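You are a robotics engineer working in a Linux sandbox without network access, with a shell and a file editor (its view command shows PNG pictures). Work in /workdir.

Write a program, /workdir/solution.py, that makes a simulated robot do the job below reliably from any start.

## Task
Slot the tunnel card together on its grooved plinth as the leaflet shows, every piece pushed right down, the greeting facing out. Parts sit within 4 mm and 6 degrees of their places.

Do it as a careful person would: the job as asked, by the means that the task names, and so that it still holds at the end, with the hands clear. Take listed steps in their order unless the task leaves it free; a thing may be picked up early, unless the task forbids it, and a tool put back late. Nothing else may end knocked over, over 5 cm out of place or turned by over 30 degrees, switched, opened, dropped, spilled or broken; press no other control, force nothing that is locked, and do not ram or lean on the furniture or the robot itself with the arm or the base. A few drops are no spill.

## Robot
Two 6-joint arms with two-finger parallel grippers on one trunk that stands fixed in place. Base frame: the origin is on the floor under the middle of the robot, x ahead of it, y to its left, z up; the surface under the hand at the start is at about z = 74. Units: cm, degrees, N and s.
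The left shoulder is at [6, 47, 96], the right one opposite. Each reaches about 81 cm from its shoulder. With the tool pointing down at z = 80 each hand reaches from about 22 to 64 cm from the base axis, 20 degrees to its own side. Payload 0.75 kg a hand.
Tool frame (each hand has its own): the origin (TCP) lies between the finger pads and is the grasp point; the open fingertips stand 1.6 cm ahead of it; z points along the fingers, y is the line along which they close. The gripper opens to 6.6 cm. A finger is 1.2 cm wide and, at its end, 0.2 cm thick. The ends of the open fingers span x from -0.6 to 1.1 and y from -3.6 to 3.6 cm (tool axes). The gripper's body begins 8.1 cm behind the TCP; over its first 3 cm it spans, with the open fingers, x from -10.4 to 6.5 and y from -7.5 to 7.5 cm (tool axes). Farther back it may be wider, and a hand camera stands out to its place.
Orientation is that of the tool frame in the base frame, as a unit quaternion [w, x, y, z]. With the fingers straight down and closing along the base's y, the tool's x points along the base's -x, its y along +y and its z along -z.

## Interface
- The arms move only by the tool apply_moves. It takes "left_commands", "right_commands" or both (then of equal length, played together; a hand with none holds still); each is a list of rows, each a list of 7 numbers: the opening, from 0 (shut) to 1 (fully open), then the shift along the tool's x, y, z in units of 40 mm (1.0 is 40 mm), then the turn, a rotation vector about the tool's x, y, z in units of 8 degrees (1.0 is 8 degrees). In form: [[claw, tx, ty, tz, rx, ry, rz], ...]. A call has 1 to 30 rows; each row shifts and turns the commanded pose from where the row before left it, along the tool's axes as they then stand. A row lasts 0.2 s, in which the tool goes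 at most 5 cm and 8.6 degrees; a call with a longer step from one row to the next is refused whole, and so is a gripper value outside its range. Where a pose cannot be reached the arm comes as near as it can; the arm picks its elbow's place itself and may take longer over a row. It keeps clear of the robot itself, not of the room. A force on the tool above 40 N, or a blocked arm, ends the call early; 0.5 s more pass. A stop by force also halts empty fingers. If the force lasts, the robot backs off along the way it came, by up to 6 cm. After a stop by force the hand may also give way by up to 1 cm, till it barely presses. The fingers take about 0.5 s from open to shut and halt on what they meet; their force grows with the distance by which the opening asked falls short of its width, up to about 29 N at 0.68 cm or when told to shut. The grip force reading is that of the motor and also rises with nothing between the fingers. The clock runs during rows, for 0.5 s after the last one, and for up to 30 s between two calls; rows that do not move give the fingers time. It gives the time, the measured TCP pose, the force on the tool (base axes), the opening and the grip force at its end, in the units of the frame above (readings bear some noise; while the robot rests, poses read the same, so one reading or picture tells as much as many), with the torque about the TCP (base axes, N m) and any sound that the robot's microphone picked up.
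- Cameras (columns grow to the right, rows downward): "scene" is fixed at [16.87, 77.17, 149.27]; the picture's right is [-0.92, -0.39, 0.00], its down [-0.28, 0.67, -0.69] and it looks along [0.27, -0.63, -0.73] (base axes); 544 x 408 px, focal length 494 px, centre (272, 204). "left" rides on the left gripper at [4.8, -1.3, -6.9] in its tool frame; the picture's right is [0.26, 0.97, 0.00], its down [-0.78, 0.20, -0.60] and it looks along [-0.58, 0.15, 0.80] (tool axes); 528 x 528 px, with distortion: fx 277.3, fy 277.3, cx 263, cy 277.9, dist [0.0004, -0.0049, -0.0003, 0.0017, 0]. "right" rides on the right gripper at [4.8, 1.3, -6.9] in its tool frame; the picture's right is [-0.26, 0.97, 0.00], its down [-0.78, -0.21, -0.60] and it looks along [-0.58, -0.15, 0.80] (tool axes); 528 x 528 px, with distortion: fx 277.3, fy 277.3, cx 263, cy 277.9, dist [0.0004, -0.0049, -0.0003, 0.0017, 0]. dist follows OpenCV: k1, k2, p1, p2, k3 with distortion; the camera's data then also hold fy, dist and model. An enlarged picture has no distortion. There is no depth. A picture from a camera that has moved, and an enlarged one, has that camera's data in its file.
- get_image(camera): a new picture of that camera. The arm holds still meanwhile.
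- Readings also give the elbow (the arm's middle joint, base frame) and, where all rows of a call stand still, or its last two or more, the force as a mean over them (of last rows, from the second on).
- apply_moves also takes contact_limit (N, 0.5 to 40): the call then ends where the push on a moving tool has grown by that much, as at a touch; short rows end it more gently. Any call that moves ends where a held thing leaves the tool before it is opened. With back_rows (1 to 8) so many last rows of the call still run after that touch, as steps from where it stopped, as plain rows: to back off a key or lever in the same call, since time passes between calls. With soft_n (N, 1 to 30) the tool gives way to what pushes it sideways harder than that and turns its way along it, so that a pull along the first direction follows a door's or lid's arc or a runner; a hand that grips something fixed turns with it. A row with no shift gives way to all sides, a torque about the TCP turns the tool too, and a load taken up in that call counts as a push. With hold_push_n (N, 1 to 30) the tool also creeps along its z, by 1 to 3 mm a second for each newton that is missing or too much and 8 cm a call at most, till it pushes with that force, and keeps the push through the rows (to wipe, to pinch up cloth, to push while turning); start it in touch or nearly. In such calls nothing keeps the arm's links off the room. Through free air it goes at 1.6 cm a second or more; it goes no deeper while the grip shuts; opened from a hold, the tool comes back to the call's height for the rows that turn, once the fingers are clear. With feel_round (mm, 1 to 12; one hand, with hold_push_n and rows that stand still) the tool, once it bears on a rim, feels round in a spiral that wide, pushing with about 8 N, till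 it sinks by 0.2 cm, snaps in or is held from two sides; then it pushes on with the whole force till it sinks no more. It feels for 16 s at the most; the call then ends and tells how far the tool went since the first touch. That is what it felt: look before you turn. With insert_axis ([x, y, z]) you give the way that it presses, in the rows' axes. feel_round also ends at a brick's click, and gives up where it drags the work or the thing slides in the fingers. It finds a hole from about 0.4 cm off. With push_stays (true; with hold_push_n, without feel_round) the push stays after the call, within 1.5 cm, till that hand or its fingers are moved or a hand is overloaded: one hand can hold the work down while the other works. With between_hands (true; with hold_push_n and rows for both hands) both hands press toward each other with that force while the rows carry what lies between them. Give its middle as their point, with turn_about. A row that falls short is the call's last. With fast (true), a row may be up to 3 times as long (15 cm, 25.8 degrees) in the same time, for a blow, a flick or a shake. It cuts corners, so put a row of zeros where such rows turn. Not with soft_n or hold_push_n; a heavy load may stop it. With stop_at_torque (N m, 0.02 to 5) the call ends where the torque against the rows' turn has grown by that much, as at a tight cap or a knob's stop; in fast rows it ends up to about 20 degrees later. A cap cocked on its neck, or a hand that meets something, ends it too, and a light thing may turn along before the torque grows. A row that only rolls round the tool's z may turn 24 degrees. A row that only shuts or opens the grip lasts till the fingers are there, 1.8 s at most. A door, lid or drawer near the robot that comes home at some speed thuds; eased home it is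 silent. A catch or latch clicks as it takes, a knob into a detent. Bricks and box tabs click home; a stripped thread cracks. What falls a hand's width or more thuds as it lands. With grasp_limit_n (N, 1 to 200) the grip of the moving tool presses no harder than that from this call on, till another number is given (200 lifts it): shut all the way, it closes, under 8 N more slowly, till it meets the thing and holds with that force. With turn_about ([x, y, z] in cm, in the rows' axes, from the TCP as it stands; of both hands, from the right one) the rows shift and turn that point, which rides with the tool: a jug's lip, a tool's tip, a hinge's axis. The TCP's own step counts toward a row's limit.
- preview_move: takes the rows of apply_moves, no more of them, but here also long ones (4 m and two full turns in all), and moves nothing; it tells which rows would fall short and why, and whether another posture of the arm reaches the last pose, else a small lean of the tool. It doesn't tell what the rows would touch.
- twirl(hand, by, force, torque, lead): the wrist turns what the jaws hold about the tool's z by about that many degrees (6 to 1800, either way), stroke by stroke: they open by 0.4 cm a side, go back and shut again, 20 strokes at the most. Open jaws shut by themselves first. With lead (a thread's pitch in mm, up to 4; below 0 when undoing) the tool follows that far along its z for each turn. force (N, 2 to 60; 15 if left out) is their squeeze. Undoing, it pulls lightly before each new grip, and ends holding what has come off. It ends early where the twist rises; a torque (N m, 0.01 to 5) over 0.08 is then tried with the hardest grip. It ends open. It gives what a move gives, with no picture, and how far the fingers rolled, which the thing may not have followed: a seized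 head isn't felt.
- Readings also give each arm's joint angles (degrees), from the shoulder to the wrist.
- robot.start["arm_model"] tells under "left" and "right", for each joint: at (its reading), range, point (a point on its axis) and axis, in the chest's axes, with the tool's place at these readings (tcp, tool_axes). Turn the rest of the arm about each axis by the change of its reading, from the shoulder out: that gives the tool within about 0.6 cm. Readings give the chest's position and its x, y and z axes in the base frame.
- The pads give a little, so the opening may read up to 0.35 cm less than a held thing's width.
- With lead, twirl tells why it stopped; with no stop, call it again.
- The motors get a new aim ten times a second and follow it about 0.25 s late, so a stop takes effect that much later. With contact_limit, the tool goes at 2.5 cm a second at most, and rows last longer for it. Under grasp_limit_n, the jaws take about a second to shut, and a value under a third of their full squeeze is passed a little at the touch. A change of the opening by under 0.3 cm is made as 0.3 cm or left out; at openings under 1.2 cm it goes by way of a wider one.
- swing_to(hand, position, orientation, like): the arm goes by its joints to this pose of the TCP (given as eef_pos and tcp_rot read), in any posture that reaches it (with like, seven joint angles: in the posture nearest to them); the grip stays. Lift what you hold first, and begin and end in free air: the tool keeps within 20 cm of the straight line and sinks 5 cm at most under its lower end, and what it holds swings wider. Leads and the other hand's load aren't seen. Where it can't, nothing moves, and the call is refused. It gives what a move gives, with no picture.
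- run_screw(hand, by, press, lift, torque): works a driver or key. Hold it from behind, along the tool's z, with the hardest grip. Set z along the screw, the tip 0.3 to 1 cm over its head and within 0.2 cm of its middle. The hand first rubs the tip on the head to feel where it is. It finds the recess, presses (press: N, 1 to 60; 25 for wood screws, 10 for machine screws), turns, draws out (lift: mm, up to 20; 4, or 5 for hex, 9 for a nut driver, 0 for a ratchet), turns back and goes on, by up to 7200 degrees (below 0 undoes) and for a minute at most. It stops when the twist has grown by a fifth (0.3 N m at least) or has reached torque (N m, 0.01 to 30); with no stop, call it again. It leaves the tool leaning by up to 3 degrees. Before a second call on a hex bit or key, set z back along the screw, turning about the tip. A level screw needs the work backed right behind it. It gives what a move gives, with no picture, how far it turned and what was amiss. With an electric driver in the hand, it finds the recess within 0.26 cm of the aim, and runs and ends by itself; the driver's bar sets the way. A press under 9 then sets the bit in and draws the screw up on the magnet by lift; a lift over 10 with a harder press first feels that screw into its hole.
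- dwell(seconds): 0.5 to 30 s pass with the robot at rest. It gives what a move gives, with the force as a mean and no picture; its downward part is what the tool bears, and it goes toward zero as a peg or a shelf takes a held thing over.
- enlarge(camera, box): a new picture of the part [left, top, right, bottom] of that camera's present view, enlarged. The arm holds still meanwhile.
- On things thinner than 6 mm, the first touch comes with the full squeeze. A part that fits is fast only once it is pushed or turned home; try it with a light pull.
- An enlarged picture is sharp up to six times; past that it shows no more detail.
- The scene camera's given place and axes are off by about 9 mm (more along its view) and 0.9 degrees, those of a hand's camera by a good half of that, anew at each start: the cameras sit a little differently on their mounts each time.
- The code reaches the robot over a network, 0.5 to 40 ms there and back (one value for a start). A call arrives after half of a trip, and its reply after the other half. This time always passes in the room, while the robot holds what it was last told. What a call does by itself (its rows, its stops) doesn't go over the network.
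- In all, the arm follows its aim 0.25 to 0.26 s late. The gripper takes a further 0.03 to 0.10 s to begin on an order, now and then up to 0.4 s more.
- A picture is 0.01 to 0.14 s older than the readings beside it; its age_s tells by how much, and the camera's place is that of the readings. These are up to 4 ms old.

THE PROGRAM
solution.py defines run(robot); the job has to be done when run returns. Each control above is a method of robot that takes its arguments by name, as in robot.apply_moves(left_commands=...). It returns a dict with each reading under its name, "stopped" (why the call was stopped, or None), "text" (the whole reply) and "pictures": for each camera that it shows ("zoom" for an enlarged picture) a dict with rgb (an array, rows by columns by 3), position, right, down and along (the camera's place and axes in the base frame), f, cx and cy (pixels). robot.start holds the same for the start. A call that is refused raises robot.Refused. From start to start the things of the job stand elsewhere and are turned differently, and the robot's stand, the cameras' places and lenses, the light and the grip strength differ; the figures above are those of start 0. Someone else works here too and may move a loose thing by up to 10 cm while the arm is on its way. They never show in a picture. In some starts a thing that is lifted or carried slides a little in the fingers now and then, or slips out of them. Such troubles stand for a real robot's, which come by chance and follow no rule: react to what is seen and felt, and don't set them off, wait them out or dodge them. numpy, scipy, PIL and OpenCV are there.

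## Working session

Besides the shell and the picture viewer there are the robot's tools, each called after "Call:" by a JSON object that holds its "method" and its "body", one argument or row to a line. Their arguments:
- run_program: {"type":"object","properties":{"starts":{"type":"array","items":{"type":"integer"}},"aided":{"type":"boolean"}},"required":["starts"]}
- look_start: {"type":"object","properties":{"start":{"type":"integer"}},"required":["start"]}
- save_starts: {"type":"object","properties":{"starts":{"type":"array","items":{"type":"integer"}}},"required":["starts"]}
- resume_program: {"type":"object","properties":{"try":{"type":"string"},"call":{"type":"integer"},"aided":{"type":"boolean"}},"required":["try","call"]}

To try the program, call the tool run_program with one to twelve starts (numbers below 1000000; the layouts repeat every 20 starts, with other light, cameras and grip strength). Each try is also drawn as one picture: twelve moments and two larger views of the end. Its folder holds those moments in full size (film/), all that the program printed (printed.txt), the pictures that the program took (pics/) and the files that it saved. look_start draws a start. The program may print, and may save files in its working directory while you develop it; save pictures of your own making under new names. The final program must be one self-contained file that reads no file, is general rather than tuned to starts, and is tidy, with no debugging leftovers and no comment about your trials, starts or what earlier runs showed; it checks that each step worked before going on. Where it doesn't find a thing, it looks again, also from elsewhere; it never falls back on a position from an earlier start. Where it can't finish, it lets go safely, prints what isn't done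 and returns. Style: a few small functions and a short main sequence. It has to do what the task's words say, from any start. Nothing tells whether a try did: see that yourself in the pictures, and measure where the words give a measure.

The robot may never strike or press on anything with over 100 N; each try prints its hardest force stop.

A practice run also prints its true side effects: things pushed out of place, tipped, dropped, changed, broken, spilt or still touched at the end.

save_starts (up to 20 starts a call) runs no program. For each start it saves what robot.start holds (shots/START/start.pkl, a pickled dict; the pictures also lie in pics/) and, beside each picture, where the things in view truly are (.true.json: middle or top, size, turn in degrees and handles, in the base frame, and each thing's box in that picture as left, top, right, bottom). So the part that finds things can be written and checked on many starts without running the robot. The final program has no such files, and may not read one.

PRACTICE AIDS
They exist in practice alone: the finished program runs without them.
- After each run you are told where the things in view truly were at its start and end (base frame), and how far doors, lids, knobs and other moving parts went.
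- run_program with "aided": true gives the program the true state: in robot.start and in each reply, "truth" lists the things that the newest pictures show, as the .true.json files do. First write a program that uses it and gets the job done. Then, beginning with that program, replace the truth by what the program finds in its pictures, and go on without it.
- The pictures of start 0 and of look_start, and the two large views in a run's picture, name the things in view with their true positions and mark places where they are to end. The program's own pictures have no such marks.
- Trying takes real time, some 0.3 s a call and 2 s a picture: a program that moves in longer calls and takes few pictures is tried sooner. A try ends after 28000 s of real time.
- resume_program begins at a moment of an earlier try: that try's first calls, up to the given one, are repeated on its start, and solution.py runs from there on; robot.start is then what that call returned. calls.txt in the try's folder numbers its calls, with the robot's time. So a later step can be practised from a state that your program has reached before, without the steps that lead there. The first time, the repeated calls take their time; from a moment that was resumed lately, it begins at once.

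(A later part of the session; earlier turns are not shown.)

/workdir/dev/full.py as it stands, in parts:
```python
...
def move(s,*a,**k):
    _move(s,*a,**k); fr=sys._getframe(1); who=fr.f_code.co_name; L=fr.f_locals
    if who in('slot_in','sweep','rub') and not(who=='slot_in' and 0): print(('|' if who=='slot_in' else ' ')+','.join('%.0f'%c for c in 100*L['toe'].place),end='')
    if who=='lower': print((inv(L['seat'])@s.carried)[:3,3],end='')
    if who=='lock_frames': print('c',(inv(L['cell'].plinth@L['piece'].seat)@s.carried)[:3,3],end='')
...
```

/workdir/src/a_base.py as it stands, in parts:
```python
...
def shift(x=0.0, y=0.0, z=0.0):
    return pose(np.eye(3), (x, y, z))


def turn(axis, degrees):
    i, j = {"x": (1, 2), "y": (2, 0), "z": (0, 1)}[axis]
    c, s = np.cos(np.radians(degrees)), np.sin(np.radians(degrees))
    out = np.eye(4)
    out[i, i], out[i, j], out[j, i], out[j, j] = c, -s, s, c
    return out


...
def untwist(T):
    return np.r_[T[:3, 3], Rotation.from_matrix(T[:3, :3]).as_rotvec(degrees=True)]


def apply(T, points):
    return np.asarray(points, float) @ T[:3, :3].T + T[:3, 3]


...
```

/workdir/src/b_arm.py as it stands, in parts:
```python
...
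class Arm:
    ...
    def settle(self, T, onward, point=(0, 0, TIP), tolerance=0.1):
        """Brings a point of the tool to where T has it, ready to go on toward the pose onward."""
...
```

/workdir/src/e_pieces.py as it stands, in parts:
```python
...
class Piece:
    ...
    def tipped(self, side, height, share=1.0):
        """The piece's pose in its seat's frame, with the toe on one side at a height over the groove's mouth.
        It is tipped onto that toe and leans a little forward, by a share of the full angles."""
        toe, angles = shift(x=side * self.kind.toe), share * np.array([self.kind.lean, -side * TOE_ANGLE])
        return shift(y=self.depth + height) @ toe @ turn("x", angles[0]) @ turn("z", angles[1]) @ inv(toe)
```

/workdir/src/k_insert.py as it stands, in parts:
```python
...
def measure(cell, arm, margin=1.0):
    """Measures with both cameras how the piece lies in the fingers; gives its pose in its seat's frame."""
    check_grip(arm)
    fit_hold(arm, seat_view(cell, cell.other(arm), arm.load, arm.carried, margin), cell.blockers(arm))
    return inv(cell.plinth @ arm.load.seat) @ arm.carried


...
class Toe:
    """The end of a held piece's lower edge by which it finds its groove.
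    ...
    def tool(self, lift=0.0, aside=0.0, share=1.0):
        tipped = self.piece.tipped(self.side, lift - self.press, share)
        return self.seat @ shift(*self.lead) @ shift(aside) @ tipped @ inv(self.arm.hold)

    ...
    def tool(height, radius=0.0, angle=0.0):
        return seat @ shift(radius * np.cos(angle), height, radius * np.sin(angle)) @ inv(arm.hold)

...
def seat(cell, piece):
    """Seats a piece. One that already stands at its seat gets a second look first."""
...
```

```bash
cd /workdir; cat src/k_insert.py src/z_main.py; cat dev/full.py; cat dev/build.sh dev/mkany.sh
```

```text
# ---------------------------------------------------------------- seating a piece

SEATED = np.array([0.28, 0.3, 0.33])
STAND_SPREADS = [(0.1, 0.3, 0.05, 1.5, 0.3, 1.5), (0.3, 0.8, 0.15, 3, 1, 4)]


def watch_seat(cell, watcher, piece, coming=()):
    outline = np.vstack([rim(piece.kind, cell.plinth @ piece.seat @ shift(y=1.5)), rim(BARE_PLINTH, cell.plinth)])
    bearing = heading(cell.plinth) + 90 + watcher.sign * (10 if piece.kind.lean else 50)
    cell.watch(watcher, outline, bearing, 35, 30, coming=coming)


def seat_view(cell, watcher, piece, T, margin=1.0):
    """The watcher's picture of the plinth and of a piece that has about the pose T. It measures the plinth anew."""
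    view = watcher.look(np.vstack([rim(piece.kind, T), rim(BARE_PLINTH, cell.plinth)]), margin)
    view.blockers += cell.blockers(watcher, ["plinth", piece.name])
    shape, card = Plinth(cell.placed()), [piece.kind.body.at(T)]
    found = fit([view], shape, cell.plinth, (0.4, 0.4, 0.1, 0.2, 0.2, 1.5), card)
    if found.least < 0.5:
        found = max(found, track_plinth(view, shape, cell.plinth, card), key=lambda f: f.share + f.least)
    if found.least < 0.25 or found.share + found.least < 0.8:
        raise Trouble("the plinth is not where it was")
    cell.plinth = level(found.pose, found.pose[2, 3])
    view.blockers.append(BARE_PLINTH.body.at(cell.plinth))
    return view


def measure(cell, arm, margin=1.0):
    """Measures with both cameras how the piece lies in the fingers; gives its pose in its seat's frame."""
    check_grip(arm)
    fit_hold(arm, seat_view(cell, cell.other(arm), arm.load, arm.carried, margin), cell.blockers(arm))
    return inv(cell.plinth @ arm.load.seat) @ arm.carried


def feet(piece, T):
    """Where a piece's two lower corners are from their places, for its pose T in its seat's frame."""
    corners = np.array([(-piece.kind.foot, 0, 0), (piece.kind.foot, 0, 0)])
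    return apply(T, corners) - corners


def bring(cell, put):
    """Sets the other camera to watch the seat and brings the piece over it. It is looked at before it comes down."""
    arm, watcher, piece = put.arm, cell.other(put.arm), put.arm.load

    def over(height):
        return cell.plinth @ piece.seat @ piece.tipped(put.side, height) @ inv(arm.hold)

    watch_seat(cell, watcher, piece, [body for T in (over(HOVER), over(1.2), cell.plinth @ piece.seat @ inv(arm.hold))
                                      for body in arm.bodies(arm.joints_for(T), 0, False)])
    seat_view(cell, watcher, piece, arm.carried)
    cell.travel(arm, arm.joints_for(over(HOVER)), 0)
    measure(cell, arm, 2.5)
    if norm(untwist(put.tool @ arm.hold)[3:]) > 12 and not any(
            way.seat is put.seat and way.side == put.side for way in puttings(cell, piece, [held(arm)])):
        raise Trouble(f"the {piece.name} has turned in the fingers")
    arm.move(over(HOVER), over(1.2), step=0.8)
    measure(cell, arm)


class Toe:
    """The end of a held piece's lower edge by which it finds its groove.
    lead is by how much the command is to lie beside the place of the toe, in the seat's frame."""

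    def __init__(self, cell, put, press):
        self.arm, self.piece, self.side, self.press = put.arm, put.arm.load, put.side, press
        self.seat, self.point = cell.plinth @ self.piece.seat, np.array([put.side * self.piece.kind.toe, 0, 0])
        self.inward = np.clip(-0.2 * self.point[0], -0.3, 0.3)
        self.lead = np.array([self.inward, 0, 0])

    def tool(self, lift=0.0, aside=0.0, share=1.0):
        tipped = self.piece.tipped(self.side, lift - self.press, share)
        return self.seat @ shift(*self.lead) @ shift(aside) @ tipped @ inv(self.arm.hold)

    @property
    def place(self):
        """Where it is from the groove's mouth: along it, above it and in front of it."""
        return apply(inv(self.seat) @ self.arm.carried, self.point) - self.point - (0, self.piece.depth, 0)

    def set_down(self, T):
        self.arm.settle(shift(z=self.press + 0.3) @ T, T, apply(self.arm.hold, self.point))
        self.arm.move(T, step=0.2)


def sweep(toe):
    """Draws a tall piece's toe forward by rolling the wrist alone, which keeps its push even, till it drops."""
    lever, heights = apply(inv(toe.arm.hold) @ turn("z", 1) @ toe.arm.hold, toe.point)[2], []
    toe.set_down(toe.tool() @ turn("z", -0.3 / lever))
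    for ahead in np.arange(-0.2, 1.4, 0.1):
        heights.append(toe.place[1])
        toe.press += np.clip(heights[-1] - 0.08, 0, 0.05) + 0.007
        toe.arm.move(*(toe.tool() @ turn("z", a / lever) for a in (ahead - 0.05, ahead)))
        if toe.place[1] < (np.mean(heights[-3:]) - 0.075 if ahead > 0.05 else -0.2):
            toe.lead[2] = 0.1
            return True
    return False


def rub(toe):
    """Works a low piece's toe forward, rubbing it to and fro against friction, till it drops."""
    toe.lead[2], drop = -0.3, -0.2
    toe.set_down(toe.tool())
    while toe.place[1] > drop:
        along, height, ahead = toe.place
        if ahead > 0.6 or toe.lead[2] > 1.3:
            return False
        drop = max(min(height, 0.03) - 0.1, -0.2) if ahead > -0.25 else -0.2
        toe.press += np.clip(height, 0, 0.08) + 0.02
        toe.lead += (0.4 * (toe.inward - along), 0, 0.1)
        toe.arm.move(toe.tool(aside=0.3), toe.tool(aside=-0.3), toe.tool(), step=0.15)
    toe.lead[2] -= 0.1
    return True


def slot_in(cell, put, press):
    """Sets the piece on one toe behind its groove and brings it forward till the toe drops in.
    Then it is laid level and pushed down. Tells whether it went in."""
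    arm, piece, toe = put.arm, put.arm.load, Toe(cell, put, press)
    if not (sweep if piece.kind.height > 8 else rub)(toe):
        return False
    toe.lead[0] -= 0.7 * toe.inward
    for share, sink in ((1, 0.1), (0.75, 0.25), (0.5, 0.35), (0.25, 0.35), (0, 0.4)):
        arm.move(toe.tool(-sink, share=share), step=0.2)
        toe.lead -= 0.4 * toe.place * (1, 0, 1)
    if feet(piece, measure(cell, arm))[:, 1].max() > piece.depth - 0.2:
        return False
    arm.move(cell.plinth @ piece.seat @ shift(toe.lead[0], -0.4, toe.lead[2]) @ inv(arm.hold), step=0.2)
    return True


def find_groove(cell, put):
    for press in (0.22, 0.35, 0.2, 0.45):
        if slot_in(cell, put, press):
            return
        put.arm.move(shift(z=1.5) @ put.arm.tool, step=0.4)
        measure(cell, put.arm)
    raise Trouble(f"the {put.arm.load.name} does not find its groove")


def lower(arm, seat, depth, end):
    """Lowers the held piece straight into a seat of some depth, down to the height end.
    Where it catches, it is circled a little."""
    def tool(height, radius=0.0, angle=0.0):
        return seat @ shift(radius * np.cos(angle), height, radius * np.sin(angle)) @ inv(arm.hold)

    arm.settle(tool(depth + 0.2), tool(0))
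    for height in np.linspace(depth - 0.4, end, 5):
        arm.move(tool(height), step=0.15)
        for radius in (0.25, 0.45, 0.6):
            if (inv(seat) @ arm.carried)[1, 3] < max(height, 0) + 0.25:
                break
            arm.move(*(tool(height, radius, angle) for angle in np.arange(0, 7, 0.8)), tool(height), step=0.12)


def lock_frames(cell, put):
    """Lowers a strip into the frames' notches, sets the frames upright by it and pushes it down."""
    arm, piece, lead = put.arm, put.arm.load, 0.0
    lower(arm, cell.plinth @ piece.seat, piece.depth, put.short or -0.2)
    if feet(piece, measure(cell, arm))[:, 1].max() > put.short + 0.5:
        raise Trouble(f"the {piece.name} does not go down")
    for _ in range(6):
        arm.move(cell.plinth @ piece.seat @ shift(lead, put.short or -0.15) @ inv(arm.hold), step=0.06)
        off = (inv(cell.plinth @ piece.seat) @ arm.carried)[0, 3]
        if abs(off) < 0.1:
            break
        lead -= 0.7 * off


def inspect(cell, watcher, piece):
    """Measures a piece that stands at its seat; it counts as seated if it is right down in its place."""
    view = seat_view(cell, watcher, piece, cell.plinth @ piece.seat)
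    found = nearest_fit([view], piece.kind, cell.plinth @ piece.seat, STAND_SPREADS)
    if found.share < 0.35:
        raise Trouble(f"the {piece.name} is not seen in its place")
    piece.pose = found.pose
    if np.all(abs(feet(piece, inv(cell.plinth @ piece.seat) @ found.pose)) < SEATED):
        piece.state = "seated"


def put_in(cell, piece):
    """Takes a piece from where it is, stands it in its seat and inspects it."""
    chain, places = plan(cell, piece)
    if piece.state != "held":
        cell.park(cell.other(chain[0].arm))
        if piece.state == "waiting":
            locate_piece(cell, chain[0].arm, piece)
        pick(cell, chain[0], piece)
    if places:
        show(cell, chain[0].arm)
        chain, places = plan(cell, piece)
    for grasp, place in zip(chain[1:], places):
        hand_over(cell, grasp, place)
    put, piece.seat = chain[-1], chain[-1].seat
    bring(cell, put)
    (find_groove if piece.kind.lean else lock_frames)(cell, put)
    piece.state = "standing"
    let_go(put.arm, RELEASE_OPENING)
    inspect(cell, cell.other(put.arm), piece)


def seat(cell, piece):
    """Seats a piece. One that already stands at its seat gets a second look first."""
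    if piece.state == "standing":
        watcher = cell.arms[cell.rng.integers(2)]
        watch_seat(cell, watcher, piece)
        inspect(cell, watcher, piece)
        cell.park(watcher)
    if piece.state != "seated":
        put_in(cell, piece)
    if piece.state != "seated":
        raise Trouble(f"the {piece.name} is not right down in its place")


# ---------------------------------------------------------------- the job

def clear_hand(cell, arm):
    """Lifts a hand out of the work and parks it."""
    if arm.load and not arm.gripping:
        at_seat = norm((inv(cell.plinth @ arm.load.seat) @ arm.carried)[:3, 3]) < arm.load.depth + 1
        arm.load.state = "standing" if at_seat else "waiting"
        let_go(arm, RELEASE_OPENING)
    above = shift(z=3.5) @ arm.tool
    if arm.tool[2, 3] < PLINTH_TOP + 14 and arm.slack(arm.joints_for(above)) > 0:
        arm.move(above, step=0.6)
    cell.park(arm)


def clear_hands(cell):
    first, second = cell.last_moved, cell.other(cell.last_moved)
    try:
        clear_hand(cell, first)
    finally:
        clear_hand(cell, second)


def persist(cell, step, *arguments):
    """Does a step. If it fails, things are looked for anew, from other places, and it is tried again."""
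    for attempt in range(6):
        cell.variation = cell.rng.normal(0, (15, 5, 1.5)) if attempt else np.zeros(3)
        try:
            if attempt:
                clear_hands(cell)
            if attempt and step is seat:
                arrange(cell)
            return step(cell, *arguments)
        except (Trouble, cell.robot.Refused) as trouble:
            print(f"Setback: {trouble}.")
    raise Trouble("too many setbacks")


def put_back(cell, arm):
    """Stands the held piece in an empty holder."""
    piece, points = arm.load, cell.fixtures()
    for other in (piece, *cell.pieces):
        T = other.holder @ UPRIGHT
        if (other.state != "waiting" and other.kind.foot >= piece.kind.foot
                and strain(cell, arm, [T @ shift(y=y) @ inv(arm.hold) for y in (0, 3)], points, 0) < np.inf):
            cell.travel(arm, arm.joints_for(T @ shift(y=3) @ inv(arm.hold)), 0)
            lower(arm, T, HOLDER_HEIGHT, 0)
            piece.state, piece.pose = "waiting", T
            return let_go(arm, RELEASE_OPENING)


def withdraw(cell):
    clear_hands(cell)
    for arm in cell.arms:
        if arm.load:
            put_back(cell, arm)
            cell.park(arm)


def run(robot):
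    cell = Cell(robot)
    try:
        persist(cell, calibrate)
        persist(cell, arrange)
        for piece in cell.pieces:
            persist(cell, seat, piece)
        for strip in (piece for piece in cell.pieces if piece.groove is None):
            strip.state = "standing"
            persist(cell, seat, strip)
    except Trouble:
        seated = [piece.name for piece in cell.pieces if piece.state == "seated"]
        print("Not done:", ", ".join(name for name in PIECES if name not in seated))
    try:
        persist(cell, withdraw)
    except Trouble:
        print("Not done: taking the hands away")
import traceback
_run=run; _seat=seat; _look=Arm.look; CELL=[]; SEEN={}
def tpose(t):
    return shift(*t['centre'])@turn('z',t['yaw'])
def report(cell):
    tr=cell.robot.truth
    if not tr: return ''
    P=[t for t in tr if 'plinth' in t['name']]
    if not P: return 'no plinth'
    P=shift(z=1.2)@tpose(P[0]); out=[]
    for p in cell.pieces:
        c=[t for t in tr if t['name'].split()[0]==p.name.split()[0] or ('strip' in p.name and 'strip' in t['name'])]
        if not c: out.append(p.name[:3]+'?'); continue
        want=apply(p.seat,(0,p.kind.height/2,0)); e,t=min(((apply(inv(P),t['centre'])-want,t) for t in c),key=lambda x:norm(x[0]))
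        yaw=wrap(t['yaw']-heading(P@p.seat)); yaw=wrap(2*yaw)/2 if 'strip' in p.name else yaw
        out.append(f"{p.name[:3]} {norm(e):.2f}"+(f"{e}" if 0.2<norm(e)<3 else '')+(f" t{t['tilt']}" if t['tilt']>1 else '')+(f" y{yaw:.0f}" if abs(yaw)>2.5 else ''))
    return ' '.join(out)
def seat(cell,piece):
    CELL[:]=[cell]; k=SEEN[piece.name]=SEEN.get(piece.name,0)+1; checkpoint(cell,piece.name[:5].strip()+('' if k==1 else str(k))); _seat(cell,piece)
def look(s,*a):
    v=_look(s,*a); v.rgb=np.asarray(v.rgb,'uint8'); pickle.dump(freeze(v),open(f'v{s.robot.n}.pkl','wb'))
    if s.robot.truth: open('truth.txt','a').write(f"{s.robot.n} "+'; '.join(f"{t['name'][:6]} {t['centre']} {t['yaw']} {t['tilt']}" for t in s.robot.truth if 'yaw' in t and 'tilt' in t and 'centre' in t)+'\n')
    return v
Arm.look=look
def after(name,f):
    g=globals()[name]
    def w(*a,**k):
        r=g(*a,**k); f(r,sys._getframe(1),*a,**k); return r
    globals()[name]=w
def _f(r,fr,views,shape,guess,spread,blockers=()):
    who=fr.f_code.co_name
    if who=='<listcomp>': who=fr.f_back.f_code.co_name
    if who=='nearest_fit': print(f'{r.share:.2f}',end=' ')
    elif who=='locate_piece': print('L',round(r.share,2),untwist(inv(guess)@r.pose))
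    elif who=='seat_view': print('P',round(r.least,2),untwist(inv(guess)@r.pose)[[0,1,5]],end=' ')
after('fit',_f)
after('nearest_fit',lambda r,fr,v,s,guess,*a:print('d',untwist(inv(guess)@r.pose),end=' '))
after('measure',lambda r,fr,cell,arm,*a:print('at',untwist(r),cell.robot.n))
after('inspect',lambda r,fr,cell,w,p:print('INSPECT',feet(p,inv(cell.plinth@p.seat)@p.pose).ravel(),p.state,cell.robot.n))
after('slot_in',lambda r,fr,*a:print('CATCH',r))
after('calibrate',lambda r,fr,cell:print('cal',cell.robot.n,*(a.errors for a in cell.arms),sep='\n'))
after('match_board',lambda r,fr,*a:print('board',untwist(r[0])[[0,1,5]],round(r[1],2)))
after('push_plinth',lambda r,fr,cell,g:print('push',untwist(inv(cell.board)@cell.plinth)[[0,1,5]],cell.robot.n))
after('close_on',lambda r,fr,cell,g,p,T:print('closed',untwist(inv(T@g.tool)@g.arm.tool)[:3],g.arm.width,cell.robot.n))
def _d(g):
    t=apply(g.tool,(0,0,TIP)); return f"{g.arm.side[0]}{t[0]:+.1f}/{np.degrees(np.arctan2(-g.tool[0,2],-g.tool[1,2])):+.0f}{'c' if g.tool[0,0]>0 else 'h'}"
after('plan',lambda r,fr,cell,p:print('\n==',p.name,p.state,*map(_d,r[0]),round(r[0][-1].cost,2),r[0][-1].side,r[0][-1].short,cell.robot.n))
after('show',lambda r,fr,cell,a:print('shown',cell.robot.n))
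_move=Arm.move
def move(s,*a,**k):
    _move(s,*a,**k); fr=sys._getframe(1); who=fr.f_code.co_name; L=fr.f_locals
    if who in('slot_in','sweep','rub') and not(who=='slot_in' and 0): print(('|' if who=='slot_in' else ' ')+','.join('%.0f'%c for c in 100*L['toe'].place),end='')
    if who=='lower': print((inv(L['seat'])@s.carried)[:3,3],end='')
    if who=='lock_frames': print('c',(inv(L['cell'].plinth@L['piece'].seat)@s.carried)[:3,3],end='')
Arm.move=move
_Trouble_init=Trouble.__init__
def _ti(s,*a):
    _Trouble_init(s,*a); print('\nRAISED',' < '.join(f.name for f in traceback.extract_stack()[-2:-9:-1]),PROXY[0].n if PROXY else '')
Trouble.__init__=_ti; PROXY=[]
def logged(job,robot):
    out=sys.stdout; log=open('log.txt','w'); sys.stdout=log
    try: job()
    except SystemExit: pass
    except Exception as e:
        traceback.print_exc(file=log); print('Not done: CRASH',repr(e))
    finally:
        sys.stdout=out; log.close(); t=open('log.txt').read().split('\n')
        print('\n'.join([l[l.find('Setback'):][9:150] for l in t if 'Setback' in l]+[l[l.find('Not done'):] for l in t if 'Not done' in l]))
        if CELL and robot.start.get('truth') is not None:
            CELL[0].robot.get_image(camera='scene'); r=report(CELL[0]); print(r); open('log.txt','a').write('REPORT '+r+'\n')
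def run(robot):
    PROXY[:]=[Proxy(robot)]; logged(lambda:_run(PROXY[0]),robot)
_travel=Cell.travel
def travel(s,arm,goal,opening):
    _travel(s,arm,goal,opening); open('sag.txt','a').write(' '.join('%.3f'%x for x in (arm.sign,bool(arm.load),*arm.aim,*(arm.command-arm.joints)))+'\n')
Cell.travel=travel
#!/bin/bash
cd /workdir; if [ -n "$1" ]; then cat src/*.py dev/devlib.py dev/$1.py > solution.py; else cat src/*.py > solution.py; fi; python3 -m py_compile solution.py && wc -l solution.py
#!/bin/bash
# usage: mkany.sh [N pieces] [extra file] -> solution.py that resumes from whichever checkpoint matches the robot's state
cd /workdir; cat dev/full.py > dev/res.py; [ -n "$2" ] && cat dev/$2.py >> dev/res.py; cat >> dev/res.py <<G
def run(robot):
    import glob
    def miss(f):
        d=pickle.load(open(f,'rb')); r=max((a['reply'] for a in d['arms']),key=lambda r:r['time'])
        return sum(norm(np.subtract(r[s+'_eef_pos'],robot.start[s+'_eef_pos'])) for s in ('left','right'))+abs(r['time']-robot.start['time'])/50
    f=min((f for f in glob.glob('/workdir/runs/*/ck_*.pkl') if int(f.split('/')[3][:3])>=39),key=miss); print(f[14:],round(miss(f),2))
    cell=restore(robot,f); PROXY[:]=[cell.robot]
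    def job():
        try:
            for piece in [p for p in cell.pieces if p.state!='seated'][:${1:-1}]: persist(cell,seat,piece)
        except Trouble as t: print('Not done',t)
        persist(cell,withdraw)
    logged(job,robot)
G
dev/build.sh res
```

```bash
cd /workdir; grep -n "^push\|^board\|RAISED\|Setback" runs/066_start72/log.txt | head -70; echo; grep -n "^push\|^board\|RAISED" runs/066_start83/log.txt | head -30; cat dev/devlib.py
```

```text
5:board [ 36.43   9.13 -91.5 ] 0.77
6:push [  2.5   -0.3  104.31] 80
7:push [ 0.77  4.44 81.57] 87
8:push [-0.8  -0.11 62.57] 96
9:push [ 3.05 -2.16 41.78] 105
10:push [-0.4  -5.83 18.96] 111
11:push [ 3.81 -4.42  2.31] 117
12:push [ 3.38 -4.48  3.17] 125
13:push [ 3.77 -4.46  3.88] 131
14:push [ 3.09 -4.54  3.94] 137
15:push [ 3.41 -4.48  2.58] 143
16:push [ 3.39 -5.56 -0.26] 150
17:push [ 3.41 -5.72  0.01] 156
18:push [ 2.77 -5.94  1.91] 162
19:push [ 2.96 -5.93  1.05] 168
20:push [ 3.22 -5.8   0.4 ] 174
21:push [ 2.75 -5.92  1.13] 182
22:push [ 3.07 -5.93 -0.12] 188
23:push [ 2.66 -5.98  0.67] 198
24:push [ 2.86 -5.95  0.22] 204
25:push [ 3.03 -5.99 -0.07] 210
26:push [ 2.39 -6.07  1.27] 217
27:push [ 2.8  -6.    0.04] 223
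28:push [ 3.16 -5.94 -0.31] 229
29:push [ 2.62 -6.02  0.81] 236
30:push [ 2.93 -5.99 -0.06] 242
31:push [ 3.28 -5.87 -0.03] 248
32:push [ 2.62 -6.03  2.07] 254
33:push [ 2.97 -6.02  0.65] 261
34:push [ 3.21 -6.01  0.19] 267
35:push [ 2.58 -6.07  1.47] 274
36:push [ 2.78 -6.05  0.91] 281
37:push [ 3.01 -6.05  0.07] 287
38:push [ 2.38 -6.07  1.51] 293
39:push [ 2.69 -6.    0.5 ] 300
40:push [ 3.   -6.05  0.19] 306
41:push [ 3.28 -5.99  0.4 ] 313
42:push [ 3.07 -5.95  0.73] 321
43:push [ 2.61 -5.94  0.83] 327
44:push [ 2.87 -5.95  0.06] 334
45:push [ 3.15 -5.89 -0.21] 341
46:push [ 2.8  -5.93  0.52] 349
47:push [ 3.13 -5.96 -0.01] 356
48:push [ 2.62 -5.99  1.19] 363
49:push [ 2.86 -5.97  0.55] 370
50:push [ 3.01 -5.98  0.23] 376
52:RAISED arrange < persist < run < <lambda> < logged < run < <module> 376
53:Setback: the plinth would not face the robot.
54:board [ 36.43   9.17 -91.46] 0.67
55:push [ 2.57 -5.95  0.57] 393
56:push [ 2.84 -5.96 -0.04] 399
57:push [ 3.07 -5.97 -0.04] 406
58:push [ 2.41 -6.05  1.1 ] 412
59:push [ 2.61 -6.04  0.36] 419
60:push [ 2.8  -6.01  0.3 ] 426
61:push [ 2.96 -5.99 -0.08] 432
62:push [ 3.28 -5.89  0.05] 438
63:push [ 2.77 -5.93  1.04] 446
64:push [ 2.94 -5.96  0.48] 453
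65:push [ 3.08 -5.93  0.06] 459
66:push [ 2.52 -5.98  1.29] 466
67:push [ 2.74 -5.96  0.68] 473
68:push [ 2.91 -5.95  0.19] 479
69:push [ 3.15 -5.97 -0.22] 485
70:push [ 2.57 -6.03  0.95] 491
71:push [ 2.82 -6.03  0.32] 498
72:push [ 2.86 -5.99  0.16] 506
73:push [ 3.   -5.98 -0.18] 512
74:push [ 3.21 -6.05 -0.18] 519
75:push [ 2.46 -6.07  1.37] 525

5:board [ 37.68  18.23 -90.35] 0.72
6:push [ 6.46 -5.21 65.34] 79
7:push [ 7.55 -5.4  59.12] 85
8:push [ 6.73 -6.45 54.07] 92
9:push [ 7.5  -5.47 46.24] 98
10:push [ 5.59 -6.45 40.19] 106
11:push [ 1.13 -8.   29.29] 112
12:push [ 3.07 -6.84 14.94] 119
13:push [ 4.29 -6.95 13.76] 125
14:push [ 4.71 -6.79 13.66] 131
15:push [ 4.08 -6.99 13.71] 137
16:push [ 4.52 -6.96 12.82] 143
17:push [ 4.   -7.21 12.36] 150
18:push [ 4.39 -7.02 10.1 ] 157
19:push [ 3.94 -7.16 10.85] 164
20:push [ 4.44 -7.12  8.45] 170
21:push [ 3.95 -7.29 10.03] 178
22:push [ 4.35 -7.23  8.89] 184
23:push [ 3.81 -7.37 10.22] 191
24:push [ 4.18 -7.19  8.78] 197
25:push [ 4.52 -7.02  8.91] 203
26:push [ 4.   -7.25 10.56] 210
27:push [ 4.41 -7.13  9.03] 217
28:push [ 3.88 -7.41 10.79] 225
29:push [ 4.27 -7.24  9.39] 231
30:push [ 3.62 -7.26 10.13] 238
31:push [ 3.98 -7.23  9.08] 245
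32:push [ 4.36 -7.16  9.05] 251
33:push [ 3.81 -7.3  10.22] 258
34:push [ 4.31 -7.21  7.78] 264


# ---- dev only
import os, pickle, time, sys
from PIL import Image
np.set_printoptions(precision=2, suppress=True, linewidth=170)
class Proxy:
    def __init__(s, robot, n=0): s._r=robot; s.n=n; s.start=robot.start; s.Refused=robot.Refused; s.truth=robot.start.get('truth')
    def __getattr__(s, name):
        f=getattr(s._r,name)
        def call(**kw):
            r=f(**kw); s.n+=1
            if r.get('truth'): s.truth=r['truth']
            return r
        return call
def freeze(o):
    if isinstance(o,(list,tuple)): return type(o)(freeze(x) for x in o)
    if isinstance(o,dict): return {k:freeze(v) for k,v in o.items()}
    if isinstance(o,Proxy): return None
    if isinstance(o,Arm): return ('@arm',o.side)
    if type(o).__name__ in ('View','Body','Piece','Fit'): return ('@obj',type(o).__name__,freeze({k:v for k,v in o.__dict__.items() if k not in('kind',)}))
    return o
def thaw(o,cell=None):
    if isinstance(o,tuple) and len(o) and isinstance(o[0],str):
        if o[0]=='@arm': return cell.arms[o[1]=='right']
        if o[0]=='@obj':
            c=globals()[o[1]]; x=c.__new__(c); x.__dict__.update(thaw(o[2],cell))
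            if o[1]=='Piece': x.kind=KINDS[PIECES[x.name][0]]
            return x
    if isinstance(o,(list,tuple)): return type(o)(thaw(x,cell) for x in o)
    if isinstance(o,dict): return {k:thaw(v,cell) for k,v in o.items()}
    return o
def checkpoint(cell,name):
    d=dict(n=cell.robot.n,cell=freeze({k:v for k,v in cell.__dict__.items() if k!='arms'}),arms=[freeze(a.__dict__) for a in cell.arms])
    pickle.dump(d,open(f'ck_{name}.pkl','wb')); print('CHECKPOINT',name,cell.robot.n)
def restore(robot,path):
    d=pickle.load(open(path,'rb')); cell=Cell.__new__(Cell); cell.arms=[Arm.__new__(Arm),Arm.__new__(Arm)]
    for a,x in zip(cell.arms,d['arms']): a.__dict__.update(thaw(x,cell))
    cell.__dict__.update(thaw(d['cell'],cell))
    cell.robot=Proxy(robot,d['n']) if robot else None
    cell.__dict__.setdefault('last_moved',cell.arms[0])
    for a in cell.arms: a.robot=cell.robot
    return cell
def keep(name,view):
    pickle.dump(freeze(view),open(name+'.pkl','wb')); Image.fromarray(view.rgb.astype('uint8')).save(name+'.png')
def load(path): return thaw(pickle.load(open(path,'rb')))
def draw(view,items,name,blockers=(),k=2):
    im=cv2.resize(view.rgb.astype('uint8'),None,fx=k,fy=k,interpolation=cv2.INTER_CUBIC)
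    for shape,T in items:
        e=shape.edges(apply(inv(T),view.camera[:3,3])); P=apply(T,e[:,:3]); ok=view.sees(P,blockers)
        for p in (view.pixels(P)[ok]+.5)*k-.5: cv2.circle(im,tuple(int(round(c*16)) for c in p),14,(0,255,0),-1,cv2.LINE_AA,4)
    Image.fromarray(im).save(name)
def true(cell,name,k=0):
    return [t for t in cell.robot.truth if name in t['name']][k]
```

```bash
cd /workdir; sed -n 1,60p runs/066_start84/log.txt | cut -c1-420
```

```text
cal
62
[ 0.15  0.26  0.11  0.02  0.23  0.03 -0.73 -0.24  0.13  0.26  1.27 -1.67 -0.25 -0.07  0.28  0.06 -0.17  0.01]
[-0.15 -0.26  0.1   0.03  0.12 -0.03  0.22  0.1  -0.51  2.06 -2.6  -0.49  0.49  0.11  0.39  0.25  0.11 -0.05]
board [ 46.24   5.02 -90.55] 0.79
push [ 1.54 -3.41  3.14] 79
push [ 2.53 -3.73 -0.19] 86
push [ 2.89 -4.77  1.74] 92
board [ 46.24   5.01 -90.56] 0.81
CHECKPOINT yello 99

== yellow back panel waiting l-4.0/-45h 0.07 -1 0 99
L 0.88 [-0.04  0.06 -0.    0.09 -0.02 -0.01]
L 0.69 [-0.01  0.03  0.03 -0.16 -0.03 -0.05]
closed [-0.03 -0.03 -0.01] 0.12 107
P 0.87 [-0.01 -0.09 -0.04] P 0.89 [-0.    0.    0.01] 0.87 0.87 0.88 d [-0.   -0.01  0.01 -0.82 -0.16  0.12] at [ 0.16  7.75 -0.02  6.8  -0.88  8.6 ] 114
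P 0.88 [-0.   -0.   -0.01] 0.80 0.80 0.80 d [-0.02 -0.04 -0.   -0.11  0.04 -0.04] at [ 0.09  3.66 -0.    7.3  -0.78  8.32] 118
 23,-4,-20 25,-4,-15 22,-7,-4 23,-6,-2 22,-7,6 23,-5,7 14,-26,27|-1,-42,7|1,-47,9|3,-61,8|4,-59,10|-6,-70,6P 0.78 [-0.01 -0.01  0.14] 0.75 0.75 0.75 d [ 0.04  0.02 -0.01 -0.12  0.03  0.19] at [-0.    0.39 -0.05 -0.06 -0.07 -0.1 ] 139
|7,-122,-10CATCH True
P 0.88 [-0.    0.01  0.  ] 0.67 0.67 d [ 0.08  0.01  0.01 -0.11  0.01 -0.  ] INSPECT [0.08 0.01 0.01 0.08 0.01 0.  ] seated 143
CHECKPOINT purpl 143

== purple frame waiting r+4.8/+45c 0.48 1 0 143
L 0.99 [ 0.05  0.21 -0.    0.17  0.06  0.04]
L 0.81 [ 0.01  0.05 -0.01  3.75  0.07  0.09]
closed [-0.03 -0.02  0.03] 0.14 154
P 0.89 [ 0.04 -0.01 -0.08] P 0.89 [ 0.01 -0.02 -0.01] 0.82 0.82 0.82 d [ 0.06  0.04  0.02 -0.06  0.06 -0.19] at [ 0.26  6.84  0.02  7.25  0.42 -7.63] 161
P 0.87 [-0.01 -0.01  0.04] 0.83 0.83 0.83 d [ 0.01 -0.   -0.   -0.01 -0.    0.03] at [ 0.19  3.04  0.05  7.12  0.55 -7.52] 165
 -26,5,-37 -29,7,-35 -29,4,-23 -27,3,-20 -31,2,-8 -31,1,1 -28,0,8 -27,-0,12 -26,-1,14 -24,3,11 -26,2,30 -22,4,34 -21,-1,49 -19,0,50 -17,-0,59 -20,2,68CATCH False
P 0.85 [ 0.09 -0.51 -2.26] 0.84 0.84 0.84 d [-0.02  0.06 -0.    0.23  0.12 -0.52] at [-0.15  3.11 -0.31 -0.58 -4.47 -8.75] 188
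 -40,11,-44 -43,8,-30 -45,8,-25 -45,8,-21 -43,7,-18 -45,7,-10 -43,5,8 -41,6,5 -41,5,15 -38,7,12 -38,6,31 -36,9,28 -37,8,44 -34,5,37 -36,6,58 -34,6,58CATCH False
P 0.84 [ 0.04 -0.37 -1.57] 0.84 0.84 0.83 d [ 0.02 -0.02 -0.   -0.19 -0.12 -0.14] at [-0.41  3.29 -0.42  0.14 -5.18 -9.13] 213
 -28,6,-27 -29,7,-25 -31,5,-16 -32,4,-18 -32,1,1 -29,3,3 -27,3,11 -25,3,5 -26,5,16 -24,4,27 -23,4,34 -22,6,28 -23,4,43 -21,4,50 -18,-6,62|-5,-34,2|-1,-45,22|-5,-56,22|5,-59,20|-7,-30,-4P 0.81 [-0.12 -0.07  0.09] 0.80 0.80 0.79 d [ 0.    0.03  0.01 -0.71  0.09 -0.83] at [-0.13  0.92  0.05 -0.71  0.13 -0.73] 240
CATCH False
P 0.86 [ 0.   -0.01 -0.03] 0.85 0.85 0.85 d [-0.04  0.03 -0.01  0.77 -0.03 -0.03] at [-0.07  1.89  0.32 -0.51  0.29 -0.31] 244
 -41,16,-43 -43,14,-27 -43,14,-29 -45,14,-23 -44,13,-14 -45,12,-20 -47,10,-5 -48,9,2 -49,10,10 -52,11,14 -52,11,15 -52,11,18 -53,8,37 -51,10,28 -54,10,40 -52,10,50CATCH False
P 0.88 [ 0.05 -0.38 -1.59] 0.85 0.85 0.85 d [-0.03  0.01 -0.01 -0.08  0.03  0.12] at [-0.55  3.52 -0.45  0.11 -5.13 -9.13] 266

RAISED find_groove < put_in < seat < seat < persist < run < <lambda> 266
Setback: the purple frame does not find its groove.
board [ 46.18   4.96 -90.71] 0.71
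CHECKPOINT purpl2 278

== purple frame held r+4.7/+44c 0.5 1 0 278
P 0.96 [-0.02 -0.02  0.01] P 0.89 [ 0.   -0.01 -0.04] 0.84 0.84 0.84 d [-0.11 -0.2   0.03 -0.33  0.25  0.54] at [-0.05  6.41  0.42  6.28  1.   -7.06] 285
P 0.85 [ 0.01 -0.01  0.  ] 0.76 0.76 0.76 d [-0.01 -0.01 -0.01 -0.03  0.03 -0.14] at [-0.03  3.12  0.17  6.81  0.58 -7.94] 289
 -33,6,-38 -31,4,-32 -32,5,-30 -33,3,-15 -33,5,-19 -33,2,-4 -30,3,1 -31,6,-6 -30,5,4 -29,5,12 -29,5,19 -28,2,25 -26,3,29 -29,5,27 -32,4,41 -29,3,54CATCH False
P 0.89 [ 0.08 -0.29 -1.34] 0.85 0.85 0.85 d [-0.04  0.02 -0.02  0.41 -0.48 -0.48] at [-0.37  3.31 -0.52  1.   -5.62 -9.01] 313
 -37,12,-45 -37,8,-26 -38,8,-29 -38,8,-23 -39,8,-14 -40,4,-11 -40,5,-11 -36,4,6 -37,6,4 -33,3,13 -30,2,20 -33,5,15 -30,4,26 -30,3,36 -31,3,45 -27,5,45CATCH False
P 0.88 [ 0.08 -0.29 -1.32] 0.85 0.85 0.85 d [-0.    0.03  0.   -0.02 -0.02 -0.66] at [-0.29  3.45 -0.49  0.72 -5.5  -9.28] 336
 -27,13,-40 -29,8,-19 -26,8,-17 -26,8,-24 -28,7,-12 -27,6,-5 -26,5,2 -24,8,4 -22,7,2 -20,6,9 -19,9,8 -18,7,25 -18,8,21 -17,8,33 -15,6,44 -16,7,48CATCH False
P 0.87 [ 0.05 -0.3  -1.3 ] 0.86 0.85 0.86 d [-0.02  0.02 -0.   -0.04 -0.01 -1.01] at [-0.2   3.47 -0.59  0.49 -5.63 -9.58] 358
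 -38,11,-38 -38,9,-28 -42,10,-32 -42,9,-31 -42,6,-14 -44,10,-19 -41,9,-7 -41,8,-12 -40,6,-2 -39,6,5 -38,6,13 -40,9,23 -38,9,29 -39,10,37 -37,7,35 -35,10,30CATCH False
P 0.87 [ 0.09 -0.24 -1.12] 0.84 0.84 0.84 d [-0.01 -0.01 -0.   -0.03  0.01 -0.29] at [-0.41  3.65 -0.73  0.83 -6.12 -9.35] 381

RAISED find_groove < put_in < seat < seat < persist < run < <lambda> 381
Setback: the purple frame does not find its groove.
board [ 46.17   4.96 -90.68] 0.71
CHECKPOINT purpl3 393
```

```bash
cd /workdir; for d in runs/064* runs/065* runs/066*; do echo -n "$d: "; grep -o "== [a-z]* \|CATCH [A-Z]" $d/log.txt | tr -d '\n' | sed 's/CATCH //g; s/== / /g'; echo; done | cut -c1-200; grep -A14 "== pink" runs/066_start80/log.txt | cut -c1-400 | head -40; cat dev/x15.py; cat dev/var.py
```

```text
runs/064_start72:  yellow 
runs/064_start73:  yellow 
runs/064_start74:  yellow 
runs/064_start75:  yellow 
runs/064_start76:  yellow 
runs/064_start77:  yellow 
runs/064_start78:  yellow 
runs/064_start79:  yellow 
runs/064_start80:  yellow 
runs/064_start84:  yellow 
runs/065_start75:  yellow T purple T green T pink T white T left  right  orange T blue T greeting  greeting T
runs/066_start72: 
runs/066_start73:  yellow T purple T green T pink T white T left  left  right  orange  orange T blue T greeting T
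runs/066_start74:  yellow T purple T green T pink T white FT left  right  orange  orange  orange T blue T greeting T
runs/066_start76:  yellow T purple T green T pink T white T left  right  orange  orange T blue T greeting T
runs/066_start77:  yellow T purple T green FFT pink FT white T left  right  orange  orange T blue T greeting T
runs/066_start78:  yellow T purple T green T pink T white T left  right  orange  orange T blue T greeting T
runs/066_start79:  yellow T purple T green T pink T white T left  right  orange T blue T greeting  greeting T
runs/066_start80:  yellow T purple FFT green T pink FFFF pink FFT white T left  right  orange T blue T greeting  greeting T
runs/066_start83: 
runs/066_start84:  yellow T purple FFFF purple FFFF purple FFFF purple FFFF purple FFFF purple FFFF
== pink frame waiting r+4.8/+45c 0.48 1 0 337
L 0.93 [-0.05  0.06 -0.01 -0.13 -0.06  0.03]
L 0.86 [ 0.01  0.02 -0.01  4.    0.    0.01]
closed [-0.06 -0.12  0.09] 0.1 348
P 0.83 [ 0.01  0.04 -0.01] P 0.8 [ 0.   -0.   -0.01] 0.67 0.66 0.66 d [ 0.05 -0.01  0.01 -0.12 -0.1  -0.2 ] at [ 0.3   6.68  0.06  7.5   0.5  -7.67] 355
P 0.84 [-0.   -0.01  0.04] 0.67 0.66 0.66 d [-0.01  0.01 -0.01 -0.13 -0.09  0.16] at [ 0.34  3.01  0.1   7.12  0.04 -7.3 ] 359
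 -32,4,-28 -32,4,-23 -30,2,-14 -28,1,-17 -30,5,-18 -30,5,-17 -25,4,-5 -25,4,-5 -29,4,12 -35,2,19 -25,-1,37 -23,-16,43|-10,-31,6|24,-53,12|3,-74,10|8,-72,8|-4,-37,-7P 0.72 [-0.17  0.05  0.23] 0.62 0.64 0.64 d [ 0.02  0.07  0.   -0.31 -0.03 -1.76] at [-0.26  0.99 -0.   -0.22 -0.2  -1.78] 385
CATCH False
P 0.86 [ 0.01 -0.01 -0.02] 0.69 0.69 0.69 d [ 0.02 -0.01  0.01  0.41  0.18 -0.03] at [-0.22  2.08  0.03  0.1   0.08 -1.57] 389
 -22,5,-24 -20,7,-21 -23,7,-20 -22,6,-15 -20,6,-13 -25,3,-13 -19,1,0 -21,3,0 -16,3,7 -19,3,3 -17,2,16 -23,2,24 -15,1,31 -14,-0,44 -10,-15,57|-12,-25,-2|13,-56,10|32,-82,7|10,-85,-4|-0,-46,-11P 0.71 [-0.27  0.11  0.1 ] 0.63 0.59 0.59 d [-0.02  0.04  0.   -0.54  0.18 -1.66] at [-0.17  0.88 -0.   -0.06 -0.13 -1.56] 418
CATCH False
P 0.86 [ 0.06 -0.02 -0.08] 0.63 0.63 0.64 d [-0.04  0.04 -0.    0.7  -0.22 -0.15] at [ 0.15  1.72 -0.23  0.59 -0.58 -0.91] 422
 -37,9,-31 -30,10,-33 -32,10,-32 -33,10,-30 -31,9,-21 -30,10,-23 -30,10,-17 -27,8,-9 -27,9,-18 -26,8,-11 -23,7,-8 -26,7,-2 -32,7,4 -23,5,20 -25,7,20 -24,7,22CATCH False
P 0.86 [ 0.   -0.05 -0.19] 0.76 0.76 0.76 d [-0.01 -0.01  0.   -0.15  0.04 -1.67] at [ -0.26   3.63  -0.64   1.01  -6.94 -10.55] 445
 -50,6,-31 -49,4,-24 -49,3,-16 -47,4,-14 -45,5,-15 -45,6,-19 -40,3,-6 -39,4,-8 -36,5,-4 -34,7,-6 -34,5,-4 -34,6,1 -30,3,14 -32,5,16 -30,4,25 -27,7,28CATCH False
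--
== pink frame held r+4.7/+44c 0.53 1 0 482
P 0.89 [ 0.04 -0.01 -0.06] P 0.88 [-0.01  0.    0.02] 0.74 0.73 0.73 d [ 0.   -0.08  0.    0.02 -0.05  0.08] at [ 0.27  6.22  0.52  6.5   0.59 -7.18] 489
P 0.87 [ 0.01 -0.   -0.01] 0.60 0.62 0.60 d [-0.    0.03 -0.   -0.02 -0.05 -0.03] at [ 0.04  2.93  0.34  6.72  0.53 -7.73] 493
 -35,3,-21 -37,4,-27 -33,1,-14 -37,3,-19 -33,2,-8 -31,-1,6 -36,0,7 -33,-1,17 -31,-2,25 -25,-6,37 -6,-22,44|-6,-33,5|6,-47,9|8,-59,11|-3,-61,5|-13,-24,2P 0.68 [ 0.04 -0.08 -0.43] 0.67 0.65 0.61 d [ 0.    0.05 -0.03 -0.63 -1.23 -1.58] at [-0.47  1.09 -0.18 -0.28 -1.13 -1.45] 517
CATCH False
P 0.87 [-0.   -0.   -0.01] 0.69 0.72 0.71 d [ 0.   -0.06  0.02  0.28  1.2  -0.2 ] at [-0.43  2.22 -0.17  0.34  0.09 -1.26] 521
 -36,1,-31 -34,2,-31 -38,1,-30 -32,-2,-21 -33,-6,-21 -44,-4,-22 -45,-5,-13 -43,-5,-4 -44,-6,3 -45,-2,6 -33,-5,16 -37,-2,15 -40,-3,25 -36,-2,34 -35,-17,40|-10,-37,-9|3,-51,1|11,-84,-2|15,-76,-5|10,-47,-24P 0.67 [-0.16  0.12  0.29] 0.62 0.63 0.61 d [-0.07  0.05 -0.04 -0.57 -0.87 -2.1 ] at [-0.21  0.9  -0.25 -0.2  -1.98 -1.68] 550
CATCH False
P 0.85 [ 0.04  0.05 -0.2 ] 0.72 0.73 0.73 d [-0.02  0.02  0.04  0.8   1.05 -0.14] at [ 0.    2.01 -0.67  0.73 -1.64 -1.01] 554
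 -30,8,-41 -33,8,-38 -29,7,-27 -27,5,-15 -24,4,-11 -15,3,-10 -18,3,-6 -19,3,-0 -21,3,3 -23,2,8 -15,0,26 -9,-6,37|0,-8,6|1,-15,10|1,-43,9|14,-43,8|23,-65,2P 0.84 [ 0.32 -0.02 -0.34] 0.63 0.64 0.63 d [ 0.06 -0.03 -0.01  0.03 -0.67  0.77] at [-0.03  0.4  -0.11  0.34 -0.61  1.4 ] 580
|31,-108,-10CATCH True
P 0.83 [-0.09  0.06  0.11] 0.68 0.68 d [-0.08  0.07  0.02  0.32 -0.18  0.16] INSPECT [-0.08  0.05  0.   -0.08  0.09  0.04] seated 584
CHECKPOINT white 584

== white frame waiting l-4.8/-45h 0.48 -1 0 584
def slot_in(cell, put, press, dz=0.1, grow=0.01, rows=2, far=1.3):
    arm, piece = put.arm, put.arm.load
    seat, toe = cell.plinth @ piece.seat, np.array([put.side * piece.kind.toe, 0, 0])
    inward = np.clip(-0.2 * toe[0], -0.2, 0.2)
    lead = np.array([inward, 0, 0])
    lever = apply(inv(arm.hold) @ turn("z", 1) @ arm.hold, toe)[2]

    def tool(height, ahead=0.0, share=1.0):
        return seat @ shift(*lead) @ piece.tipped(put.side, height, share) @ inv(arm.hold) @ turn("z", ahead / lever)

    def place():
        return apply(inv(seat) @ arm.carried, toe) - toe - (0, piece.depth, 0)

    arm.settle(tool(0.3, -0.3), tool(-0.5, -0.3), apply(arm.hold, toe))
    arm.move(tool(-press, -0.3), step=0.2)
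    ahead, top = -0.3, place()[1]
    while place()[1] > max(min(top, 0.03) - 0.12, -0.25):
        if ahead > far:
            return False
        top = place()[1] if place()[2] < -0.15 else top
        press += np.clip(place()[1]-0.08, 0, 0.05) + grow
        arm.move(*(tool(-press, ahead+dz*(k+1)/rows) for k in range(rows)), step=0.15)
        ahead += dz
    lead += (-0.6*inward, 0, 0.1)
    for share, sink in ((1, 0.1), (0.75, 0.2), (0.5, 0.3), (0.25, 0.35), (0, 0.4)):
        arm.move(tool(-press - sink, 0, share), step=0.2)
        lead -= 0.4 * place() * (1, 0, 1)
    return True
def find_groove(cell,put):
    global LEAN
    res={}; tip0=put.arm.load.kind.tip
    try:
      for k in range(NT*len(VAR)):
        v=dict(VAR[k%len(VAR)]); name=str(v).replace("'",'').replace(' ',''); LEAN=v.pop('lean',3); arm=put.arm; piece=arm.load; piece.kind.tip=v.pop('tip',tip0)
        arm.move(cell.plinth@piece.seat@piece.tipped(put.side,1.2)@inv(arm.hold),step=.8); measure(cell,arm)
        P=cell.plinth; H=arm.hold; print('lean',name,end=':')
        ok=slot_in(cell,put,v.pop('press',0.25),**v); print(); low=feet(piece,measure(cell,arm))[:,1].max()
        res.setdefault(name,[]).append(f"{'ok' if ok and low<1 else 'NO'}/{norm((inv(P)@cell.plinth)[:2,3]):.2f}/{untwist(inv(H)@arm.hold)[5]:+.0f}")
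        arm.move(shift(z=2.4 if ok else 1.2)@arm.tool,step=.4)
    except Trouble as t: print('Not done',t)
    for n,r in res.items(): print('Not done',n,' '.join(r))
    raise SystemExit
exec(open('/workdir/dev/var.py').read())
NT=3; VAR=[dict(lean=7,tip=8),dict(lean=4,tip=8,press=0.17,grow=0.005),dict(lean=7,tip=8,press=0.17,grow=0.005)]
```

```bash
cd /workdir; cat > dev/x16.py <<'E'
def find_groove(cell,put):
    arm=put.arm; piece=arm.load
    for press in (0.22,0.1):
        arm.move(cell.plinth@piece.seat@piece.tipped(put.side,1.2)@inv(arm.hold),step=.8); measure(cell,arm)
        toe=Toe(cell,put,press); P0=cell.plinth; H=arm.hold
        lever=apply(inv(toe.arm.hold) @ turn("z", 1) @ toe.arm.hold, toe.point)[2]
        T=toe.tool() @ turn("z", -0.3 / lever)
        def st(tag,look=False):
            R=toe.seat[:3,:3]
            print('\n',tag,toe.place,'F',arm.force@R,'dq',arm.command-arm.joints,end=' ')
            if look:
                o=sys.stdout; sys.stdout=open('/dev/null','w')
                M=measure(cell,arm); sys.stdout=o
                print('\n     vis toe',apply(M,toe.point)-toe.point-(0,piece.depth,0),'plinth',untwist(inv(P0)@cell.plinth)[[0,1,5]],'hold',untwist(H@inv(np.eye(4))@np.eye(4)@np.eye(4))[:0],untwist(inv(H)@arm.hold),end='')
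                arm.hold=H; cell.plinth=P0
        arm.settle(shift(z=press+0.3)@T,T,apply(arm.hold,toe.point)); st('settled')
        print('q',arm.joints)
        for h in np.arange(press+0.2,-0.01,-0.1): arm.move(shift(z=h)@T); st(f'down{h-press:.2f}')
        st('down',True)
        for k,ahead in enumerate(np.arange(-0.2,1.4,0.1)):
            arm.move(*(toe.tool() @ turn("z", a / lever) for a in (ahead - 0.05, ahead))); st(f'a{ahead:.1f}',k%4==3)
        arm.move(shift(z=1.5)@arm.tool,step=.4)
    raise SystemExit
E
dev/mkany.sh 1 x16
```

```text
1778 solution.py
```

Call:
{"method": "resume_program", "body": {
  "try": "066_start84",
  "call": 143
}}

```text
start 84: the program ran to its end; ended at 458 s after 107 calls; force stops 0; side effects: layer purple is still touched; picture: runs/067_start84/film.png
truly, at the start (base frame, cm): grooved plinth middle [46.8, 4.4, 76.3], turned -91.0 degrees; yellow back panel middle [56.4, 36.0, 80.7], turned -91.0 degrees; purple frame middle [45.4, -27.4, 80.7], turned -91.0 degrees; green frame middle [37.1, 36.4, 80.7], turned -91.0 degrees; pink frame middle [54.9, -27.6, 80.7], turned -91.0 degrees; white frame middle [46.6, 36.2, 80.7], turned -91.0 degrees; slotted strip middle [51.1, 21.1, 76.8], turned -91.0 degrees; slotted strip middle [41.6, 21.3, 76.8], turned -91.0 degrees; orange card butterfly middle [36.2, -24.4, 78.1], turned -91.0 degrees; blue card butterfly middle [36.5, -12.4, 78.1], turned -91.0 degrees; greeting plaque middle [48.5, -12.5, 76.9], turned -91.0 degrees; grey project board middle [45.8, 4.4, 75.1], turned -91.0 degrees; tunnel card leaflet middle [75.9, -1.7, 87.3], turned -91.0 degrees
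truly, at the end (base frame, cm): grooved plinth middle [40.7, 1.6, 76.3], turned -89.0 degrees; yellow back panel middle [46.5, 1.6, 81.9], turned -89.0 degrees; purple frame middle [43.4, 1.4, 85.0], turned -95.0 degrees; green frame middle [37.0, 36.4, 80.7], turned -91.0 degrees; pink frame middle [54.6, -27.6, 80.7], turned -91.0 degrees; white frame middle [46.5, 36.2, 80.7], turned -91.0 degrees; slotted strip middle [51.1, 21.1, 76.8], turned -91.0 degrees; slotted strip middle [41.6, 21.3, 76.8], turned -91.0 degrees; blue card butterfly middle [36.2, -12.4, 78.1], turned -91.0 degrees; greeting plaque middle [48.3, -12.5, 76.9], turned -91.0 degrees; grey project board middle [45.7, 4.4, 75.1], turned -91.0 degrees; tunnel card leaflet middle [75.9, -1.7, 87.3], turned -91.0 degrees
066_start84/ck_purpl.pkl 0.03
```

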